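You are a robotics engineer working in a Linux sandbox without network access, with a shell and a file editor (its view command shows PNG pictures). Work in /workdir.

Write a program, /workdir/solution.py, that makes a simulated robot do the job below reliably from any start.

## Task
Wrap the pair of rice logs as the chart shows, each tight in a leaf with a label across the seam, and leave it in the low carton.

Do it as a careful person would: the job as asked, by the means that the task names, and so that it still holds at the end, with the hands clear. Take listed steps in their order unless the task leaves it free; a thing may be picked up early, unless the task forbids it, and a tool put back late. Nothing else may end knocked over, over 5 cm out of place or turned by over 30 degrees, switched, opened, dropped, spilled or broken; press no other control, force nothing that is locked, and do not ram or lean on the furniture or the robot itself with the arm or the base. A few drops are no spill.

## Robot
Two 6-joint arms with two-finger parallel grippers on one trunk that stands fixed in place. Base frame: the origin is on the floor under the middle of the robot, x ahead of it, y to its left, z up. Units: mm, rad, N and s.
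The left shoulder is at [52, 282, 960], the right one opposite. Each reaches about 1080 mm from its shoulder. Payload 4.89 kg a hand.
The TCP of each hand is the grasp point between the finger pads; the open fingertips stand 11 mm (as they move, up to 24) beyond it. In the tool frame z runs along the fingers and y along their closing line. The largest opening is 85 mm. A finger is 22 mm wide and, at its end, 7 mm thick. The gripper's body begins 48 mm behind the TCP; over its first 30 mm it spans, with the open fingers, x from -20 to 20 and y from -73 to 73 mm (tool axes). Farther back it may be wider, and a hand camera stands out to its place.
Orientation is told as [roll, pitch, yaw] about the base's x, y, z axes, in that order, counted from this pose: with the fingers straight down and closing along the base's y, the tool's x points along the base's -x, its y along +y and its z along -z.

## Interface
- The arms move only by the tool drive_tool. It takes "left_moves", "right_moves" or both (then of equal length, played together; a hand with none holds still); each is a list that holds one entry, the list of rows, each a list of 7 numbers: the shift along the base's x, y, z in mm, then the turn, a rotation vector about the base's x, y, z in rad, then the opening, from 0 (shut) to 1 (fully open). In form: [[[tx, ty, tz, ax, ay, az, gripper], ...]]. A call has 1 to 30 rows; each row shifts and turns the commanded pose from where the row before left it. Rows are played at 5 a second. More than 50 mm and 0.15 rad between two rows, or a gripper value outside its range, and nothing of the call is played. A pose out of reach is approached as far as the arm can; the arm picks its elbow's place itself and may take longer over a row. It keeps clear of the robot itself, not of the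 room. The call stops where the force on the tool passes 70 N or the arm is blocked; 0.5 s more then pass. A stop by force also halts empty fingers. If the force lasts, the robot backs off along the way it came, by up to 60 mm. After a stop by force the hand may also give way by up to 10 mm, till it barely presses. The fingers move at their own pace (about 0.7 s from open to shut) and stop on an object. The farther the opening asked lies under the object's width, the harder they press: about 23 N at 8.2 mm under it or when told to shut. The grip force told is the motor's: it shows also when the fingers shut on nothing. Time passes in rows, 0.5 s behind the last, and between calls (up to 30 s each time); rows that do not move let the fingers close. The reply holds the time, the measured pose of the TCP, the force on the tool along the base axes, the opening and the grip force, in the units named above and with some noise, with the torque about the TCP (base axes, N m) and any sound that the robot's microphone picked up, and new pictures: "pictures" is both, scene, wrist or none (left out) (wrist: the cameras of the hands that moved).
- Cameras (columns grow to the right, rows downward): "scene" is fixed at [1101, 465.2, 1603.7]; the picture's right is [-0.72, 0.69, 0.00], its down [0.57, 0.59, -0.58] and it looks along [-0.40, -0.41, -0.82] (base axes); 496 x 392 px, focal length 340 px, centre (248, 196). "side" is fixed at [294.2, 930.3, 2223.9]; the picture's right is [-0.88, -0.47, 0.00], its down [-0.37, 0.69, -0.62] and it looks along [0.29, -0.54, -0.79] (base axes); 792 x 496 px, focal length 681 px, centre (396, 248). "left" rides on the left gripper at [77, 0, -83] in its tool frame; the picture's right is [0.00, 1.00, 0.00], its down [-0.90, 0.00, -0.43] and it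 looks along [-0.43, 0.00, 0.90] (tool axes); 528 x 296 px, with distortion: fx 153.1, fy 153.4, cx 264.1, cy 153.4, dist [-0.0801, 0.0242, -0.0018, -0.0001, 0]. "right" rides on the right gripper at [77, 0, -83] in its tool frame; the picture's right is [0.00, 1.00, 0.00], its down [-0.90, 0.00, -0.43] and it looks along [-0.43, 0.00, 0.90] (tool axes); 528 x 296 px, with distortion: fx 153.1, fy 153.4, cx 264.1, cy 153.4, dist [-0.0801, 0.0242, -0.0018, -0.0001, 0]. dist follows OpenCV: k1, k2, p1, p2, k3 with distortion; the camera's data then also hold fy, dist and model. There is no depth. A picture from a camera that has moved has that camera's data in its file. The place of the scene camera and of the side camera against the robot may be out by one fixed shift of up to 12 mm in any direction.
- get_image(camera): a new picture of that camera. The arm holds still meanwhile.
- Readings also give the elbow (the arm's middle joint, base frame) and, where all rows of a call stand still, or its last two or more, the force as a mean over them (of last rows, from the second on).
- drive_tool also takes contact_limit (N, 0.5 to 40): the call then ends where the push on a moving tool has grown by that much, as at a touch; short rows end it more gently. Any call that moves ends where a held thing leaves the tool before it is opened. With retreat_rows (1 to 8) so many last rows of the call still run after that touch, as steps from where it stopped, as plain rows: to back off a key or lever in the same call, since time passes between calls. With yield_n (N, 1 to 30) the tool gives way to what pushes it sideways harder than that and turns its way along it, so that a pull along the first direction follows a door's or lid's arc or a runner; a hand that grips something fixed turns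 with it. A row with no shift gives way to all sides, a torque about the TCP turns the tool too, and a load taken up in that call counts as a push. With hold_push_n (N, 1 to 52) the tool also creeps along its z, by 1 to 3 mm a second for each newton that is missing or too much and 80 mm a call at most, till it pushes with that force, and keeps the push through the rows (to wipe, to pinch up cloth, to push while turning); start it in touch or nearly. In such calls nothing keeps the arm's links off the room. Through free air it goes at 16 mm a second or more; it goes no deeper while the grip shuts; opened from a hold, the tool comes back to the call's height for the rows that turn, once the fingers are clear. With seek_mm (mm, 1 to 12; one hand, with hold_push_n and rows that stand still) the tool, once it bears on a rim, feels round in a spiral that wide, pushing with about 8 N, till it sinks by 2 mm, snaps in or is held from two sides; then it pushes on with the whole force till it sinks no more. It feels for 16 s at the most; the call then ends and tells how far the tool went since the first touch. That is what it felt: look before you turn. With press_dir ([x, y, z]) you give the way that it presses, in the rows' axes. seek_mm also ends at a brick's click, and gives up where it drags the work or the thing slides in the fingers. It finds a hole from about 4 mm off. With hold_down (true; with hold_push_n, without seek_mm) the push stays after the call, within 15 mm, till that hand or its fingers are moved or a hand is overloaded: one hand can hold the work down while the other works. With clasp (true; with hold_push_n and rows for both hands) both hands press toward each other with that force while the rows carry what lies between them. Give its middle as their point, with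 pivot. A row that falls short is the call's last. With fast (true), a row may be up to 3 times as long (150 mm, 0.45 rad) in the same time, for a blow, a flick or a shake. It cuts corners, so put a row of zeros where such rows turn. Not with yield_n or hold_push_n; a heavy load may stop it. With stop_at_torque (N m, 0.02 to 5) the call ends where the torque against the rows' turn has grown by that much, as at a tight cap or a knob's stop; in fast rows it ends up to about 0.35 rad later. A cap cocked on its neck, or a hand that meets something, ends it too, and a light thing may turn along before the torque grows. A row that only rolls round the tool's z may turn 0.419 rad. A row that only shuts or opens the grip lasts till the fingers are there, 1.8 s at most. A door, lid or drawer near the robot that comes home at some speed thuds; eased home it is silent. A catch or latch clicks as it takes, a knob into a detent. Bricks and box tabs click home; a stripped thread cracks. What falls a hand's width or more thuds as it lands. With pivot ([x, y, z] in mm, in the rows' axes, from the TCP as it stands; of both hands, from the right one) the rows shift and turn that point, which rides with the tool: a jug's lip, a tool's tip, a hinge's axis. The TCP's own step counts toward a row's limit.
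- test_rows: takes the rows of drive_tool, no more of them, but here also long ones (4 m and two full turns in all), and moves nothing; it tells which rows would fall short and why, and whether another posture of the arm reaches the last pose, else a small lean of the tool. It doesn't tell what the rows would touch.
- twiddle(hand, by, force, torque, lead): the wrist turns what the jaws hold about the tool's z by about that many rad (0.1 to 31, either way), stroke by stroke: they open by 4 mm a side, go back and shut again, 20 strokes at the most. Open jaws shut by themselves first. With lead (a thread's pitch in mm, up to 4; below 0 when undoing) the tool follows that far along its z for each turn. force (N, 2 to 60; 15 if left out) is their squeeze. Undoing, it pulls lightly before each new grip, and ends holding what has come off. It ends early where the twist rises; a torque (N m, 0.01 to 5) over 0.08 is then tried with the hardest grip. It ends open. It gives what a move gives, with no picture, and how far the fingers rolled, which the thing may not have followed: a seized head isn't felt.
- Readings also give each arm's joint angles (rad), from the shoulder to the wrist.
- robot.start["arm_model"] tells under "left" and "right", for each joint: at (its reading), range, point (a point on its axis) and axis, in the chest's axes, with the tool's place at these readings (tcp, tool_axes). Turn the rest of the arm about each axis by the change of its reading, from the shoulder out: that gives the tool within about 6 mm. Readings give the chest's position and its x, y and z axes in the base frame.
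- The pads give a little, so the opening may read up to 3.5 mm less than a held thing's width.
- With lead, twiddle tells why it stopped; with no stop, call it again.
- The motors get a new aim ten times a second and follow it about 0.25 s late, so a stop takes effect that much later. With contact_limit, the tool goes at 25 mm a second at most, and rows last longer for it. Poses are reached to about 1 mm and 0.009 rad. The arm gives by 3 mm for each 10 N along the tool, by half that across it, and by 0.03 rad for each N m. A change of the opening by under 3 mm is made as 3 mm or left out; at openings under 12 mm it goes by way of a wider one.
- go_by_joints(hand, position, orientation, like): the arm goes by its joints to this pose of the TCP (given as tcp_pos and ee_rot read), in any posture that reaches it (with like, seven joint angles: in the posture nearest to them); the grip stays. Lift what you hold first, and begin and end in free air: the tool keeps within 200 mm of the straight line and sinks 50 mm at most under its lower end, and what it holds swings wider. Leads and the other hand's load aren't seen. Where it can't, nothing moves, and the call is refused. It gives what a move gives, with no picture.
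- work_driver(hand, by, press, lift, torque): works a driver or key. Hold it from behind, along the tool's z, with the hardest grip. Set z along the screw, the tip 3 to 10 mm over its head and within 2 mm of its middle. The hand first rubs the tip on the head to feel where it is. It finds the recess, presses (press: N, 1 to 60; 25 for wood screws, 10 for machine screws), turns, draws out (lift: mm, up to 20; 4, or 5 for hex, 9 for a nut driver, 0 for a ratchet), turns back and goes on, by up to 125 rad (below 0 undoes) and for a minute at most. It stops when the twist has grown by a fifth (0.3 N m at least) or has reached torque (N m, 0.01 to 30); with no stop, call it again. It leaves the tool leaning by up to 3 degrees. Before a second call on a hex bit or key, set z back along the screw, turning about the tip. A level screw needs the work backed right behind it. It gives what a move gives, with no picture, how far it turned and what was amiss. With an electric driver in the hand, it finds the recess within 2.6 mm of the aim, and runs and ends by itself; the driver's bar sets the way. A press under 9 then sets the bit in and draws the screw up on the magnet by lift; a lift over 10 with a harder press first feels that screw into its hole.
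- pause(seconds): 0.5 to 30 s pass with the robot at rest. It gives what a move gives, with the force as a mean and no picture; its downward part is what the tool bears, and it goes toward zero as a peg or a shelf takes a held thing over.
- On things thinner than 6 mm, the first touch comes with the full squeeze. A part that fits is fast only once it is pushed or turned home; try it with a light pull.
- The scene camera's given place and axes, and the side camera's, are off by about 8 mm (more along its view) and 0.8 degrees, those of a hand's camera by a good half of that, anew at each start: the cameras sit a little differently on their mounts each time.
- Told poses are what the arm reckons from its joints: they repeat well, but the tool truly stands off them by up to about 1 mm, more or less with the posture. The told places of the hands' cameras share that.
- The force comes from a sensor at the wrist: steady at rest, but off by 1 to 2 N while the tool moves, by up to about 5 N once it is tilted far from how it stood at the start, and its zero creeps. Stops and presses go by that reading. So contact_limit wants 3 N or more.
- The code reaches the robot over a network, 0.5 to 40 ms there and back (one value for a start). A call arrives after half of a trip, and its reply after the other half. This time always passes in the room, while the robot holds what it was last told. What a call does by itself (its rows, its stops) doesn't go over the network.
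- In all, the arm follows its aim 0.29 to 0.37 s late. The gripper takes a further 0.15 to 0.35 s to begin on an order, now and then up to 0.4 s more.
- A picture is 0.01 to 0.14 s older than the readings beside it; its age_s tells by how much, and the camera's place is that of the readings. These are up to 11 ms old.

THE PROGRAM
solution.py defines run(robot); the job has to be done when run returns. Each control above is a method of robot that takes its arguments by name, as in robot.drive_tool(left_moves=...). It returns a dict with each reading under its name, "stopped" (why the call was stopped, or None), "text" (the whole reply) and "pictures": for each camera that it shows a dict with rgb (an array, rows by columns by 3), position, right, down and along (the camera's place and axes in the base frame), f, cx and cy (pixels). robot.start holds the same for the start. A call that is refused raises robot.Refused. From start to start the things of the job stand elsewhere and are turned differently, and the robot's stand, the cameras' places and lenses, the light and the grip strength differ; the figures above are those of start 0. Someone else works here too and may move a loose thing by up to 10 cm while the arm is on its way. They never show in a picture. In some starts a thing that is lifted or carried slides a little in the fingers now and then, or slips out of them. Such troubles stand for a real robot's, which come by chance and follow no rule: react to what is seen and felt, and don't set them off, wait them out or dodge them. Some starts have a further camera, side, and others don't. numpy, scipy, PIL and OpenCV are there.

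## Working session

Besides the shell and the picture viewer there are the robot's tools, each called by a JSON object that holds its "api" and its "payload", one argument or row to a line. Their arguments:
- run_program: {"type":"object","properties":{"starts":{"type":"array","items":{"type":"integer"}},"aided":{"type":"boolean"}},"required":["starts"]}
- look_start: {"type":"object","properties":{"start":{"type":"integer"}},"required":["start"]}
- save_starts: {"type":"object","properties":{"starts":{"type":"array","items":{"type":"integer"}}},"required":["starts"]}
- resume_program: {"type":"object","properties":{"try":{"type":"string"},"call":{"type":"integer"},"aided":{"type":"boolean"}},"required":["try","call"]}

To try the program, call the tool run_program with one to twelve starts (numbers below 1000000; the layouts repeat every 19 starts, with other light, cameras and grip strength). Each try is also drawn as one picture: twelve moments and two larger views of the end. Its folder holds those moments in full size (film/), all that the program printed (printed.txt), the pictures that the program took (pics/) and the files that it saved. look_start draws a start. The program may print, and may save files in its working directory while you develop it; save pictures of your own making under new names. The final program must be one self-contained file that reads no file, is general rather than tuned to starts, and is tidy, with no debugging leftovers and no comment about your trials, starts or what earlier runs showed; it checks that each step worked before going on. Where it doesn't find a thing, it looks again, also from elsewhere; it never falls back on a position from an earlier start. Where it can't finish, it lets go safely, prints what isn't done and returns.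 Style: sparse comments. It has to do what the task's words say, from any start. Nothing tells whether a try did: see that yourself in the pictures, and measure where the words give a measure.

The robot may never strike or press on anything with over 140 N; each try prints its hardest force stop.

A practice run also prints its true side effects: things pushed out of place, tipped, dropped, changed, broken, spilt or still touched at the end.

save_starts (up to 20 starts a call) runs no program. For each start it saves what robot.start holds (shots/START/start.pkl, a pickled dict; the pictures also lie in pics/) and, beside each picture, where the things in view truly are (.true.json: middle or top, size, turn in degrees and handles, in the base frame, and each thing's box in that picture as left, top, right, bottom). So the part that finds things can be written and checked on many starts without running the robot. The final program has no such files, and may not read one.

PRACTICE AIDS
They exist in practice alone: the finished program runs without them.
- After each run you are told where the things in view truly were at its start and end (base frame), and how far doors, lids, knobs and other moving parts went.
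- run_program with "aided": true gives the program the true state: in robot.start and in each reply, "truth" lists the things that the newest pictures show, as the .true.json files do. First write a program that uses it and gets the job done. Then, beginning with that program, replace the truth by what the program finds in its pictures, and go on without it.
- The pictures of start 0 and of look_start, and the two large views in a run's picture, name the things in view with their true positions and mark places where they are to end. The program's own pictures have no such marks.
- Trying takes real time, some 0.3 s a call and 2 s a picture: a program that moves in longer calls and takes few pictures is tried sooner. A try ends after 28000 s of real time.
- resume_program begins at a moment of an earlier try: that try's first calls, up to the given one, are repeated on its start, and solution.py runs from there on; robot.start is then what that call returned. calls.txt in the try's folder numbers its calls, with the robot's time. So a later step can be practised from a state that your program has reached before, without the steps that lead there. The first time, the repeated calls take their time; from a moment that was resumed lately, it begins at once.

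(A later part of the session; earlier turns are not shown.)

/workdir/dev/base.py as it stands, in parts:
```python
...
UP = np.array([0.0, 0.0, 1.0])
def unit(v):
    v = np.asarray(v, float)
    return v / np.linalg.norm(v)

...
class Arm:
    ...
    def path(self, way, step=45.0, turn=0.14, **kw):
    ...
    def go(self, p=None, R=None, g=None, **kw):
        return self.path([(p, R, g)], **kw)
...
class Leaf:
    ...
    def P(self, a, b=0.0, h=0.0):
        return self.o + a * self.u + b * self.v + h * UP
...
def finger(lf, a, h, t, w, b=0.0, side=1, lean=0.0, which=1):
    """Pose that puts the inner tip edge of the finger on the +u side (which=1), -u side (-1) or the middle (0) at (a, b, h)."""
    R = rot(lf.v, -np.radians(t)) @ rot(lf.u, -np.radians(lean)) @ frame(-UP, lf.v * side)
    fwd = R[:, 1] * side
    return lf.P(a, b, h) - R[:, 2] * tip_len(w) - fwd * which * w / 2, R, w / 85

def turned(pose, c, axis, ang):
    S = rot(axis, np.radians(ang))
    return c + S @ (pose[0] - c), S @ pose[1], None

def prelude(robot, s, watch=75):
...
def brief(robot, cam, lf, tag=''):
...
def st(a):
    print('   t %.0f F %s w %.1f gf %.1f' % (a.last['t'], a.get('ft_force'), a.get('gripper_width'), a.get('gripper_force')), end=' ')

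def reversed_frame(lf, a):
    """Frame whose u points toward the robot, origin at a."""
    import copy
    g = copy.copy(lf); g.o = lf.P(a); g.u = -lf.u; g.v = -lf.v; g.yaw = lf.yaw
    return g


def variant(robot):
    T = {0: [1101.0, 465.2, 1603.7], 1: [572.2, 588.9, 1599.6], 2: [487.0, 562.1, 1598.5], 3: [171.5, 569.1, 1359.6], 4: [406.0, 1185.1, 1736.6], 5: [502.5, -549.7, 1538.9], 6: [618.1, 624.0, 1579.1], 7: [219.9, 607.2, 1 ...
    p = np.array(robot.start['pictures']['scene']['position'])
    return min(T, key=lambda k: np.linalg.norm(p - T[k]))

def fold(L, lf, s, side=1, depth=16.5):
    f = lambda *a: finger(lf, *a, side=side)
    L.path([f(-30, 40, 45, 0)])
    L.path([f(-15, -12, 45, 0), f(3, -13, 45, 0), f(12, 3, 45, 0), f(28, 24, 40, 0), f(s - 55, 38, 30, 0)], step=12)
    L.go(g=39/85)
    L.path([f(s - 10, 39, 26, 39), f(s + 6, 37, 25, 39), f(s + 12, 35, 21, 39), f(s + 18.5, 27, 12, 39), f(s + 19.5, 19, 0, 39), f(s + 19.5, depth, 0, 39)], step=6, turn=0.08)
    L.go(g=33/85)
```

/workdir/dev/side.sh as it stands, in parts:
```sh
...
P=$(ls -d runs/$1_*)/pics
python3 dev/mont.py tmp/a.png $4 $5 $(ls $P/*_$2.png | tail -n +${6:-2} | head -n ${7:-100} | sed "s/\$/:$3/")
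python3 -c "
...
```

{"api": "run_program", "payload": {
  "starts": [0,19,38,57,76,95],
  "aided": true
}}

```text
start 0: the program ran to its end; ended at 46 s after 26 calls; force stops 0; side effects: wr leaf is still touched; picture: runs/011_start0/film.png
truly, at the start (base frame, mm): low carton top [732.0, -216.0, 744.0], turned -65.0 degrees; long banana leaf middle [794.0, 118.0, 765.0], its own corners [[879.0, 146.0, 765.0], [714.0, 159.0, 765.0], [709.0, 89.0, 765.0], [874.0, 77.0, 765.0]], 100% lying open; long banana leaf middle [785.0, -2.0, 765.0], its own corners [[870.0, 27.0, 765.0], [705.0, 39.0, 765.0], [700.0, -30.0, 765.0], [865.0, -43.0, 765.0]], 100% lying open; sticky rice log middle [785.0, 368.0, 760.0], turned 2.0 degrees; sticky rice log middle [855.0, 371.0, 760.0], turned 2.0 degrees; sticky label middle [892.0, -253.0, 834.0], its own corners [[871.0, -263.0, 858.0], [896.0, -276.0, 858.0], [913.0, -243.0, 809.0], [888.0, -230.0, 809.0]], 73% lying open; sticky label middle [941.0, -277.0, 834.0], its own corners [[920.0, -288.0, 858.0], [945.0, -300.0, 858.0], [961.0, -267.0, 809.0], [936.0, -254.0, 809.0]], 70% lying open; small blue tray middle [820.0, 370.0, 745.0], turned -88.0 degrees; wrapping board middle [817.0, 56.0, 752.0], turned -94.0 degrees; low carton middle [732.0, -216.0, 760.0], turned -65.0 degrees; wrapping chart middle [1075.0, 243.0, 873.0], turned -90.0 degrees
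truly, at the end (base frame, mm): low carton top [732.0, -216.0, 744.0], turned -65.0 degrees; long banana leaf middle [731.0, 130.0, 800.0], its own corners [[713.0, 114.0, 761.0], [696.0, 88.0, 798.0], [705.0, 157.0, 792.0], [738.0, 179.0, 766.0]], 47% lying open; long banana leaf middle [785.0, -2.0, 765.0], its own corners [[870.0, 27.0, 765.0], [705.0, 39.0, 765.0], [700.0, -30.0, 765.0], [865.0, -43.0, 765.0]], 100% lying open; sticky rice log middle [714.0, 125.0, 809.0], turned 176.0 degrees; sticky rice log middle [855.0, 371.0, 760.0], turned 2.0 degrees; sticky label middle [892.0, -253.0, 834.0], its own corners [[871.0, -263.0, 858.0], [896.0, -276.0, 858.0], [913.0, -243.0, 809.0], [888.0, -230.0, 809.0]], 73% lying open; sticky label middle [941.0, -277.0, 834.0], its own corners [[920.0, -288.0, 858.0], [945.0, -300.0, 858.0], [961.0, -267.0, 809.0], [936.0, -254.0, 809.0]], 70% lying open; wrapping board middle [817.0, 56.0, 752.0], turned -94.0 degrees; low carton middle [732.0, -216.0, 760.0], turned -65.0 degrees; small blue tray middle [820.0, 370.0, 745.0], turned -88.0 degrees; label holder middle [947.0, -204.0, 791.0], turned -27.0 degrees; wrapping chart middle [1075.0, 243.0, 873.0], turned -90.0 degrees
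s 88 press 0.7
   t 26 F [ 0.1 -0.4  0.8] w 34.6 gf 4.3 gripped  in (106 35 18)(107 -34 18) out (165 35 0)(166 -35 0) top 35 log (88 1 17) yaw 0 [ 0. 34.]
   t 38 F [ 0.9  0.6 -1.5] w 35.6 gf 5.8 45  in (30 37 9)(28 -32 3) out (68 12 0)(52 -57 0) top 41 log (13 -1 18) yaw 181 [-5. 42.]
   t 39 F [ 2.1  0.6 -0.2] w 35.6 gf 5.5    t 41 F [ 1.2  1.  -1.6] w 35.6 gf 5.9 75  in (45 37 8)(42 -32 3) out (69 11 0)(52 -58 0) top 42 log (30 -1 19) yaw 180 [-4. 43.]
   t 44 F [ 1.2  1.3 -2.2] w 35.6 gf 5.6 100  in (60 37 8)(56 -32 3) out (69 11 0)(52 -58 0) top 43 log (44 -1 19) yaw 180 [-4. 43.]
   t 46 F [ 1.1  1.3 -2.3] w 35.6 gf 5.9 away  in (85 37 33)(81 -32 27) out (70 10 -4)(50 -57 1) top 67 log (70 -1 44) yaw 180 [20. 68.]

start 19: the program ran to its end; ended at 49 s after 26 calls; force stops 0; side effects: none; picture: runs/011_start19/film.png
truly, at the start (base frame, mm): low carton top [732.0, -216.0, 744.0], turned -65.0 degrees; long banana leaf middle [794.0, 118.0, 765.0], its own corners [[879.0, 146.0, 765.0], [714.0, 159.0, 765.0], [709.0, 89.0, 765.0], [874.0, 77.0, 765.0]], 100% lying open; long banana leaf middle [785.0, -2.0, 765.0], its own corners [[870.0, 27.0, 765.0], [705.0, 39.0, 765.0], [700.0, -30.0, 765.0], [865.0, -43.0, 765.0]], 100% lying open; sticky rice log middle [785.0, 368.0, 760.0], turned 2.0 degrees; sticky rice log middle [855.0, 371.0, 760.0], turned 2.0 degrees; sticky label middle [892.0, -253.0, 834.0], its own corners [[871.0, -263.0, 858.0], [896.0, -276.0, 858.0], [913.0, -243.0, 809.0], [888.0, -230.0, 809.0]], 73% lying open; sticky label middle [941.0, -277.0, 834.0], its own corners [[920.0, -288.0, 858.0], [945.0, -300.0, 858.0], [961.0, -267.0, 809.0], [936.0, -254.0, 809.0]], 70% lying open; low carton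 middle [732.0, -216.0, 760.0], turned -65.0 degrees; small blue tray middle [820.0, 370.0, 745.0], turned -88.0 degrees; wrapping board middle [817.0, 56.0, 752.0], turned -94.0 degrees; label holder middle [947.0, -204.0, 791.0], turned -27.0 degrees
truly, at the end (base frame, mm): low carton top [732.0, -216.0, 744.0], turned -65.0 degrees; long banana leaf middle [812.0, 119.0, 767.0], its own corners [[723.0, 124.0, 765.0], [869.0, 51.0, 765.0], [900.0, 113.0, 770.0], [754.0, 186.0, 765.0]], 100% lying open; long banana leaf middle [785.0, -2.0, 765.0], its own corners [[870.0, 27.0, 765.0], [705.0, 39.0, 765.0], [700.0, -30.0, 765.0], [865.0, -43.0, 765.0]], 100% lying open; sticky rice log middle [747.0, 122.0, 782.0], turned 64.0 degrees; sticky rice log middle [855.0, 371.0, 760.0], turned 2.0 degrees; sticky label middle [892.0, -253.0, 834.0], its own corners [[871.0, -263.0, 858.0], [896.0, -276.0, 858.0], [913.0, -243.0, 809.0], [888.0, -230.0, 809.0]], 73% lying open; sticky label middle [941.0, -277.0, 834.0], its own corners [[920.0, -288.0, 858.0], [945.0, -300.0, 858.0], [961.0, -267.0, 809.0], [936.0, -254.0, 809.0]], 70% lying open; wrapping board middle [817.0, 56.0, 752.0], turned -94.0 degrees; low carton middle [732.0, -216.0, 760.0], turned -65.0 degrees; small blue tray middle [820.0, 370.0, 745.0], turned -88.0 degrees; label holder middle [947.0, -204.0, 791.0], turned -27.0 degrees; wrapping chart middle [1075.0, 243.0, 873.0], turned -90.0 degrees
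s 92 press 0.7
   t 27 F [-0.1  0.5 -0.9] w 34.8 gf 5.3 gripped  in (112 36 15)(111 -35 14) out (165 35 0)(166 -35 0) top 35 log (92 1 17) yaw 0 [ 0. 33.]
   t 40 F [ 0.1 -0.6  0.5] w 35.5 gf 10.2 45  in (29 37 5)(24 -33 1) out (60 0 0)(34 -65 0) top 40 log (13 -0 18) yaw 179 [-5. 41.]
   t 42 F [ 0.3 -0.7 -0.1] w 35.5 gf 0.4    t 44 F [ 0.  -0.1  2.5] w 35.5 gf 0.8 75  in (42 37 4)(41 -33 3) out (60 -1 0)(34 -65 0) top 41 log (24 -1 18) yaw 179 [-5. 41.]
   t 47 F [-0.4 -1.1  2.4] w 35.5 gf 1.3 100  in (55 37 3)(56 -32 4) out (60 -1 0)(34 -65 0) top 44 log (31 -0 18) yaw 178 [-2. 38.]
   t 50 F [ 0.8 -0.5 -0.1] w 35.2 gf 0.0 away  in (-91 61 0)(-117 -3 5) out (60 -1 0)(34 -65 0) top 8 log (36 -1 17) yaw 68 [ 0. 34.]

start 38: the program ran to its end; ended at 48 s after 26 calls; force stops 0; side effects: none; picture: runs/011_start38/film.png
truly, at the start (base frame, mm): low carton top [732.0, -216.0, 744.0], turned -65.0 degrees; long banana leaf middle [794.0, 118.0, 765.0], its own corners [[879.0, 146.0, 765.0], [714.0, 159.0, 765.0], [709.0, 89.0, 765.0], [874.0, 77.0, 765.0]], 100% lying open; long banana leaf middle [785.0, -2.0, 765.0], its own corners [[870.0, 27.0, 765.0], [705.0, 39.0, 765.0], [700.0, -30.0, 765.0], [865.0, -43.0, 765.0]], 100% lying open; sticky rice log middle [785.0, 368.0, 760.0], turned 2.0 degrees; sticky rice log middle [855.0, 371.0, 760.0], turned 2.0 degrees; sticky label middle [892.0, -253.0, 834.0], its own corners [[871.0, -263.0, 858.0], [896.0, -276.0, 858.0], [913.0, -243.0, 809.0], [888.0, -230.0, 809.0]], 73% lying open; sticky label middle [941.0, -277.0, 834.0], its own corners [[920.0, -288.0, 858.0], [945.0, -300.0, 858.0], [961.0, -267.0, 809.0], [936.0, -254.0, 809.0]], 70% lying open; small blue tray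 middle [820.0, 370.0, 745.0], turned -88.0 degrees; low carton middle [732.0, -216.0, 760.0], turned -65.0 degrees; wrapping board middle [817.0, 56.0, 752.0], turned -94.0 degrees
truly, at the end (base frame, mm): low carton top [732.0, -216.0, 744.0], turned -65.0 degrees; long banana leaf middle [754.0, 128.0, 781.0], its own corners [[729.0, 113.0, 765.0], [760.0, 84.0, 768.0], [769.0, 153.0, 767.0], [754.0, 178.0, 765.0]], 34% lying open; long banana leaf middle [785.0, -2.0, 765.0], its own corners [[870.0, 27.0, 765.0], [705.0, 39.0, 765.0], [700.0, -30.0, 765.0], [865.0, -43.0, 765.0]], 100% lying open; sticky rice log middle [751.0, 121.0, 783.0], turned -169.0 degrees; sticky rice log middle [855.0, 371.0, 760.0], turned 2.0 degrees; sticky label middle [892.0, -253.0, 834.0], its own corners [[871.0, -263.0, 858.0], [896.0, -276.0, 858.0], [913.0, -243.0, 809.0], [888.0, -230.0, 809.0]], 73% lying open; sticky label middle [941.0, -277.0, 834.0], its own corners [[920.0, -288.0, 858.0], [945.0, -300.0, 858.0], [961.0, -267.0, 809.0], [936.0, -254.0, 809.0]], 70% lying open; wrapping board middle [817.0, 56.0, 752.0], turned -94.0 degrees; low carton middle [732.0, -216.0, 760.0], turned -65.0 degrees; small blue tray middle [820.0, 370.0, 745.0], turned -88.0 degrees; label holder middle [947.0, -204.0, 791.0], turned -27.0 degrees; wrapping chart middle [1075.0, 243.0, 873.0], turned -90.0 degrees
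s 96 press 0.7
   t 26 F [0.1 0.1 1.3] w 34.8 gf 5.8 gripped  in (114 35 8)(116 -35 9) out (165 35 0)(166 -35 0) top 35 log (96 0 17) yaw 0 [ 0. 33.]
   t 38 F [0.3 0.7 1. ] w 35.6 gf 8.0 45  in (25 36 1)(19 -33 1) out (53 10 0)(34 -57 0) top 41 log (14 1 19) yaw 179 [-4. 42.]
   t 40 F [1.5 0.5 0.4] w 36.4 gf 0.1    t 43 F [ 1.3  1.9 -0.2] w 36.8 gf 0.2 75  in (21 36 1)(17 -33 1) out (53 10 0)(34 -57 0) top 41 log (23 0 19) yaw 179 [-4. 41.]
   t 45 F [ 1.6  1.3 -0.2] w 36.8 gf 0.1 100  in (21 36 4)(17 -33 2) out (53 10 0)(34 -57 0) top 44 log (31 1 18) yaw 178 [ 0. 36.]
   t 48 F [ 1.4  1.  -1.1] w 36.4 gf 0.0 away  in (21 36 3)(17 -33 2) out (54 10 0)(34 -57 0) top 45 log (32 0 18) yaw -165 [ 1. 34.]

start 57: the program ran to its end; ended at 50 s after 26 calls; force stops 0; side effects: none; picture: runs/011_start57/film.png
truly, at the start (base frame, mm): low carton top [732.0, -216.0, 744.0], turned -65.0 degrees; long banana leaf middle [794.0, 118.0, 765.0], its own corners [[879.0, 146.0, 765.0], [714.0, 159.0, 765.0], [709.0, 89.0, 765.0], [874.0, 77.0, 765.0]], 100% lying open; long banana leaf middle [785.0, -2.0, 765.0], its own corners [[870.0, 27.0, 765.0], [705.0, 39.0, 765.0], [700.0, -30.0, 765.0], [865.0, -43.0, 765.0]], 100% lying open; sticky rice log middle [785.0, 368.0, 760.0], turned 2.0 degrees; sticky rice log middle [855.0, 371.0, 760.0], turned 2.0 degrees; sticky label middle [892.0, -253.0, 834.0], its own corners [[871.0, -263.0, 858.0], [896.0, -276.0, 858.0], [913.0, -243.0, 809.0], [888.0, -230.0, 809.0]], 73% lying open; sticky label middle [941.0, -277.0, 834.0], its own corners [[920.0, -288.0, 858.0], [945.0, -300.0, 858.0], [961.0, -267.0, 809.0], [936.0, -254.0, 809.0]], 70% lying open; low carton middle [732.0, -216.0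, 760.0], turned -65.0 degrees; small blue tray middle [820.0, 370.0, 745.0], turned -88.0 degrees; label holder middle [947.0, -204.0, 791.0], turned -27.0 degrees; wrapping board middle [817.0, 56.0, 752.0], turned -94.0 degrees
truly, at the end (base frame, mm): low carton top [732.0, -216.0, 744.0], turned -65.0 degrees; long banana leaf middle [804.0, 122.0, 767.0], its own corners [[715.0, 120.0, 765.0], [868.0, 61.0, 765.0], [890.0, 123.0, 783.0], [740.0, 185.0, 765.0]], 100% lying open; long banana leaf middle [785.0, -2.0, 765.0], its own corners [[870.0, 27.0, 765.0], [705.0, 39.0, 765.0], [700.0, -30.0, 765.0], [865.0, -43.0, 765.0]], 100% lying open; sticky rice log middle [752.0, 122.0, 782.0], turned 65.0 degrees; sticky rice log middle [855.0, 371.0, 760.0], turned 2.0 degrees; sticky label middle [892.0, -253.0, 834.0], its own corners [[871.0, -263.0, 858.0], [896.0, -276.0, 858.0], [913.0, -243.0, 809.0], [888.0, -230.0, 809.0]], 73% lying open; sticky label middle [941.0, -277.0, 834.0], its own corners [[920.0, -288.0, 858.0], [945.0, -300.0, 858.0], [961.0, -267.0, 809.0], [936.0, -254.0, 809.0]], 70% lying open; wrapping board middle [817.0, 56.0, 752.0], turned -94.0 degrees; low carton middle [732.0, -216.0, 760.0], turned -65.0 degrees; small blue tray middle [820.0, 370.0, 745.0], turned -88.0 degrees; label holder middle [947.0, -204.0, 791.0], turned -27.0 degrees; wrapping chart middle [1075.0, 243.0, 873.0], turned -90.0 degrees
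s 88 press 2.0
STOP left stopped in row 1 (left hand): the held thing left the tool; the commanded pose is now the measured one
   t 28 F [-0.5 -0.8  0.5] w 34.8 gf 12.5 gripped  in (106 35 18)(106 -35 18) out (165 35 0)(166 -35 0) top 36 log (88 -0 17) yaw 0 [ 0. 34.]
   t 41 F [ 0.2  2.1 -1.8] w 34.3 gf 11.9 45  in (31 36 7)(26 -33 4) out (68 4 0)(47 -63 0) top 40 log (13 -0 18) yaw 178 [-6. 42.]
   t 42 F [ 0.7  3.  -2.8] w 37.7 gf 0.6    t 45 F [ 1.5  2.  -1.9] w 37.7 gf 0.9 75  in (46 36 5)(42 -32 2) out (68 4 0)(48 -63 0) top 40 log (22 -1 18) yaw 178 [-4. 40.]
   t 47 F [ 1.5  1.7 -0.7] w 37.7 gf 1.1 100  in (56 37 2)(57 -32 3) out (68 4 0)(48 -63 0) top 42 log (36 -2 18) yaw -1 [-2. 39.]
   t 50 F [ 1.7  2.4 -3.6] w 37.7 gf 0.1 away  in (-89 51 0)(-106 -12 18) out (68 4 0)(48 -63 0) top 18 log (32 -1 17) yaw 69 [ 0. 33.]

start 76: the program ran to its end; ended at 50 s after 26 calls; force stops 0; side effects: none; picture: runs/011_start76/film.png
truly, at the start (base frame, mm): low carton top [732.0, -216.0, 744.0], turned -65.0 degrees; long banana leaf middle [794.0, 118.0, 765.0], its own corners [[879.0, 146.0, 765.0], [714.0, 159.0, 765.0], [709.0, 89.0, 765.0], [874.0, 77.0, 765.0]], 100% lying open; long banana leaf middle [785.0, -2.0, 765.0], its own corners [[870.0, 27.0, 765.0], [705.0, 39.0, 765.0], [700.0, -30.0, 765.0], [865.0, -43.0, 765.0]], 100% lying open; sticky rice log middle [785.0, 368.0, 760.0], turned 2.0 degrees; sticky rice log middle [855.0, 371.0, 760.0], turned 2.0 degrees; sticky label middle [892.0, -253.0, 834.0], its own corners [[871.0, -263.0, 858.0], [896.0, -276.0, 858.0], [913.0, -243.0, 809.0], [888.0, -230.0, 809.0]], 73% lying open; sticky label middle [941.0, -277.0, 834.0], its own corners [[920.0, -288.0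, 858.0], [945.0, -300.0, 858.0], [961.0, -267.0, 809.0], [936.0, -254.0, 809.0]], 70% lying open; low carton middle [732.0, -216.0, 760.0], turned -65.0 degrees; label holder middle [947.0, -204.0, 791.0], turned -27.0 degrees; wrapping board middle [817.0, 56.0, 752.0], turned -94.0 degrees
truly, at the end (base frame, mm): low carton top [732.0, -216.0, 744.0], turned -65.0 degrees; long banana leaf middle [808.0, 121.0, 768.0], its own corners [[720.0, 112.0, 765.0], [877.0, 66.0, 767.0], [895.0, 132.0, 775.0], [741.0, 179.0, 765.0]], 100% lying open; long banana leaf middle [785.0, -2.0, 765.0], its own corners [[870.0, 27.0, 765.0], [705.0, 39.0, 765.0], [700.0, -30.0, 765.0], [865.0, -43.0, 765.0]], 100% lying open; sticky rice log middle [752.0, 122.0, 782.0], turned 44.0 degrees; sticky rice log middle [855.0, 371.0, 760.0], turned 2.0 degrees; sticky label middle [892.0, -253.0, 834.0], its own corners [[871.0, -263.0, 858.0], [896.0, -276.0, 858.0], [913.0, -243.0, 809.0], [888.0, -230.0, 809.0]], 73% lying open; sticky label middle [941.0, -277.0, 834.0], its own corners [[920.0, -288.0, 858.0], [945.0, -300.0, 858.0], [961.0, -267.0, 809.0], [936.0, -254.0, 809.0]], 70% lying open; wrapping board middle [817.0, 56.0, 752.0], turned -94.0 degrees; low carton middle [732.0, -216.0, 760.0], turned -65.0 degrees; small blue tray middle [820.0, 369.0, 745.0], turned -88.0 degrees; label holder middle [947.0, -204.0, 791.0], turned -27.0 degrees; wrapping chart middle [1075.0, 243.0, 873.0], turned -90.0 degrees
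s 92 press 2.0
   t 27 F [ 0.2 -0.5  0.5] w 34.8 gf 5.6 gripped  in (110 35 13)(110 -34 12) out (165 35 0)(166 -35 0) top 35 log (91 -0 17) yaw 0 [ 0. 33.]
   t 40 F [-1.1 -0.2 -1.1] w 35.6 gf 9.8 45  in (28 38 3)(23 -32 1) out (63 11 0)(47 -57 0) top 39 log (14 -1 18) yaw 179 [-5. 42.]
   t 42 F [-1.2  0.2 -0.7] w 37.2 gf 0.1    t 44 F [-1.7  0.2  1.8] w 37.6 gf 0.2 75  in (43 38 0)(40 -32 1) out (63 11 0)(47 -57 0) top 41 log (24 -2 18) yaw 180 [-4. 40.]
   t 47 F [-1.5  0.1 -1.2] w 37.6 gf 0.2 100  in (55 38 -1)(55 -31 0) out (63 11 -1)(47 -57 0) top 40 log (32 -1 17) yaw 20 [ 0. 34.]
   t 50 F [-1.7  0.  -1.6] w 37.6 gf 0.1 away  in (-97 45 2)(-110 -22 10) out (63 11 0)(47 -57 0) top 16 log (32 -1 17) yaw 48 [ 0. 33.]

start 95: the program ran to its end; ended at 50 s after 26 calls; force stops 0; side effects: wr leaf is still touched; picture: runs/011_start95/film.png
truly, at the start (base frame, mm): low carton top [732.0, -216.0, 744.0], turned -65.0 degrees; long banana leaf middle [794.0, 118.0, 765.0], its own corners [[879.0, 146.0, 765.0], [714.0, 159.0, 765.0], [709.0, 89.0, 765.0], [874.0, 77.0, 765.0]], 100% lying open; long banana leaf middle [785.0, -2.0, 765.0], its own corners [[870.0, 27.0, 765.0], [705.0, 39.0, 765.0], [700.0, -30.0, 765.0], [865.0, -43.0, 765.0]], 100% lying open; sticky rice log middle [785.0, 368.0, 760.0], turned 2.0 degrees; sticky rice log middle [855.0, 371.0, 760.0], turned 2.0 degrees; sticky label middle [892.0, -253.0, 834.0], its own corners [[871.0, -263.0, 858.0], [896.0, -276.0, 858.0], [913.0, -243.0, 809.0], [888.0, -230.0, 809.0]], 73% lying open; sticky label middle [941.0, -277.0, 834.0], its own corners [[920.0, -288.0, 858.0], [945.0, -300.0, 858.0], [961.0, -267.0, 809.0], [936.0, -254.0, 809.0]], 70%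 lying open; low carton middle [732.0, -216.0, 760.0], turned -65.0 degrees
truly, at the end (base frame, mm): low carton top [732.0, -216.0, 744.0], turned -65.0 degrees; long banana leaf middle [732.0, 129.0, 803.0], its own corners [[728.0, 117.0, 765.0], [705.0, 86.0, 789.0], [713.0, 155.0, 785.0], [760.0, 178.0, 771.0]], 47% lying open; long banana leaf middle [785.0, -2.0, 765.0], its own corners [[870.0, 27.0, 765.0], [705.0, 39.0, 765.0], [700.0, -30.0, 765.0], [865.0, -43.0, 765.0]], 100% lying open; sticky rice log middle [714.0, 123.0, 808.0], turned 175.0 degrees; sticky rice log middle [855.0, 371.0, 760.0], turned 2.0 degrees; sticky label middle [892.0, -253.0, 834.0], its own corners [[871.0, -263.0, 858.0], [896.0, -276.0, 858.0], [913.0, -243.0, 809.0], [888.0, -230.0, 809.0]], 73% lying open; sticky label middle [941.0, -277.0, 834.0], its own corners [[920.0, -288.0, 858.0], [945.0, -300.0, 858.0], [961.0, -267.0, 809.0], [936.0, -254.0, 809.0]], 70% lying open; wrapping board middle [817.0, 56.0, 752.0], turned -94.0 degrees; low carton middle [732.0, -216.0, 760.0], turned -65.0 degrees; small blue tray middle [820.0, 370.0, 745.0], turned -88.0 degrees; label holder middle [947.0, -204.0, 791.0], turned -27.0 degrees; wrapping chart middle [1075.0, 243.0, 873.0], turned -90.0 degrees
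s 96 press 2.0
   t 28 F [0.5 0.2 0.1] w 34.7 gf 6.4 gripped  in (116 35 8)(115 -34 7) out (165 35 0)(166 -35 0) top 35 log (96 0 17) yaw 0 [ 0. 33.]
   t 41 F [-0.4 -1.4 -1.7] w 35.5 gf 10.5 45  in (20 37 1)(17 -32 1) out (50 6 0)(28 -60 0) top 39 log (13 -0 18) yaw 179 [-5. 41.]
   t 42 F [ 0.8 -2.4  0.9] w 35.5 gf 10.3    t 45 F [ 0.5 -1.3 -0.2] w 35.5 gf 9.6 75  in (36 38 1)(31 -31 1) out (53 7 0)(29 -59 0) top 40 log (29 -0 19) yaw 179 [-4. 42.]
   t 47 F [-0.7 -1.8 -1.4] w 35.5 gf 9.7 100  in (50 38 1)(46 -31 0) out (54 7 0)(30 -59 0) top 42 log (44 1 19) yaw 179 [-5. 42.]
   t 50 F [-1.3 -1.2 -2.2] w 35.5 gf 10.7 away  in (76 38 24)(73 -31 20) out (55 6 0)(28 -58 6) top 65 log (69 1 43) yaw 179 [20. 66.]
```

```bash
cd /workdir; cat > dev/prof.py <<'EOF'
import sys, cv2, glob, numpy as np
# prof.py run cam cols scale crop first count [starts] : side views turned upright
run, cam, cols, sc = sys.argv[1], sys.argv[2], int(sys.argv[3]), float(sys.argv[4])
c = list(map(int, sys.argv[5].split(',')))
a = int(sys.argv[6]) if len(sys.argv) > 6 else 1
n = int(sys.argv[7]) if len(sys.argv) > 7 else 99
ds = sorted(glob.glob(f'runs/{run}_*'), key=lambda d: int(d.split('start')[-1].split('_')[0]))
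if len(sys.argv) > 8: ds = [d for d in ds if d.split('start')[-1] in sys.argv[8].split(',')]
ims = []
for d in ds:
  for f in sorted(glob.glob(f'{d}/pics/*_{cam}.png'))[a:][:n]:
    im = cv2.imread(f)[c[1]:c[3], c[0]:c[2]][::-1, ::-1]
    im = (255 * (im / 255.) ** 0.7).astype(np.uint8)
    im = cv2.resize(im, None, fx=sc, fy=sc, interpolation=cv2.INTER_CUBIC)
    cv2.putText(im, d.split('start')[-1] + ':' + f.split('/')[-1][:3], (4, 14), 0, 0.5, (0, 0, 255), 1)
    ims.append(cv2.copyMakeBorder(im, 0, 2, 0, 2, 0))
  while len(ims) % cols: ims.append(np.zeros_like(ims[0]))
o = np.vstack([np.hstack(ims[i:i + cols]) for i in range(0, len(ims), cols)])
cv2.imwrite('tmp/a.png', o); print(o.shape)
EOF
python3 dev/prof.py 011 right 5 2.0 200,120,330,215 1 5 19,38,76
```

```text
(576, 1310, 3)
```

View /workdir/tmp/a.png

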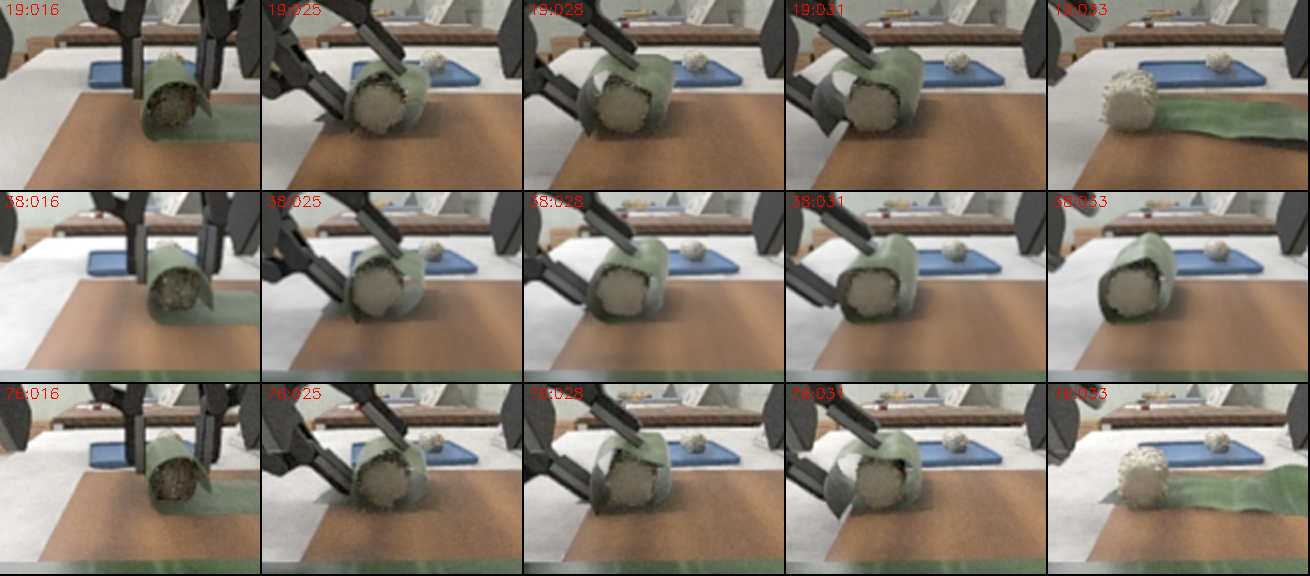

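```bash
cd /workdir; cat > dev/e10.py <<'EOF'
def run(robot):
    k = variant(robot)
    s, lift, swing, high = [(96, -0.4, 0, 0), (100, -0.4, 0, 0), (104, -0.4, 0, 0), (100, 1.5, 0, 0), (104, 1.5, 25, 3), (108, 1.5, 30, 6)][k]
    print(s, lift, swing, high)
    L, Rr, lf = prelude(robot, s, 65)
    fold(L, lf, s); st(L)
    brief(robot, 'right', lf, 'gripped')
    Rr.go(Rr.p - 60 * lf.v + 30 * UP)
    L.go(L.p + lift * UP)
    c = lf.P(s, 0, 0)
    L.path([turned((L.p, L.R), c, UP, a) for a in (60, 120, 180)], turn=0.149)
    L.go(L.p - (s - 78) * lf.u, step=8)
    if lift > 0:
        L.go(L.p + 6 * lf.u, step=3)
    else:
        L.go(L.p - 6 * lf.u, step=3)
    Rr.go(Rr.p + 60 * lf.v - 30 * UP); st(L)
    g = reversed_frame(lf, 84 if lift > 0 else 72)
    brief(robot, 'right', g, 'turned')
    def pose(phi, up, x=None, w=34.7):
        f = np.radians(phi)
        h = 16.5 + 18.8 * (np.cos(f - np.pi / 8) - np.cos(np.pi / 8)) + up
        x = 18 * f if x is None else x
        return finger(g, x, h + 0.5 * (1 - np.cos(f)), -phi, w, which=0)[:2]
    way = []
    if swing:
        x = 18 * np.radians(swing)
        L.path([pose(0, high, x + 4), pose(swing, high, x + 2), pose(swing, -0.6)], step=3, turn=0.07)
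    else:
        L.path([pose(0, -0.6)])
    L.path([pose(p, -0.6) for p in np.arange(swing + 5, 44, 5)] + [pose(43, -0.6)], turn=0.1); st(L)
    brief(robot, 'right', g, 43)
    y = unit(UP * np.sin(0.75) - g.u * np.cos(0.75))
    L.path([(L.p, None, 40 / 85), (L.p + y, None), (L.p + 2.5 * y, None), (None, None), (None, None)]); st(L)
    brief(robot, 'right', g, 'open')
    L.go(L.p - 35 * L.R[:, 2], step=5); st(L)
    brief(robot, 'right', g, 'away')
EOF
cat dev/base.py dev/e10.py > solution.py
```

```text
(no output)
```

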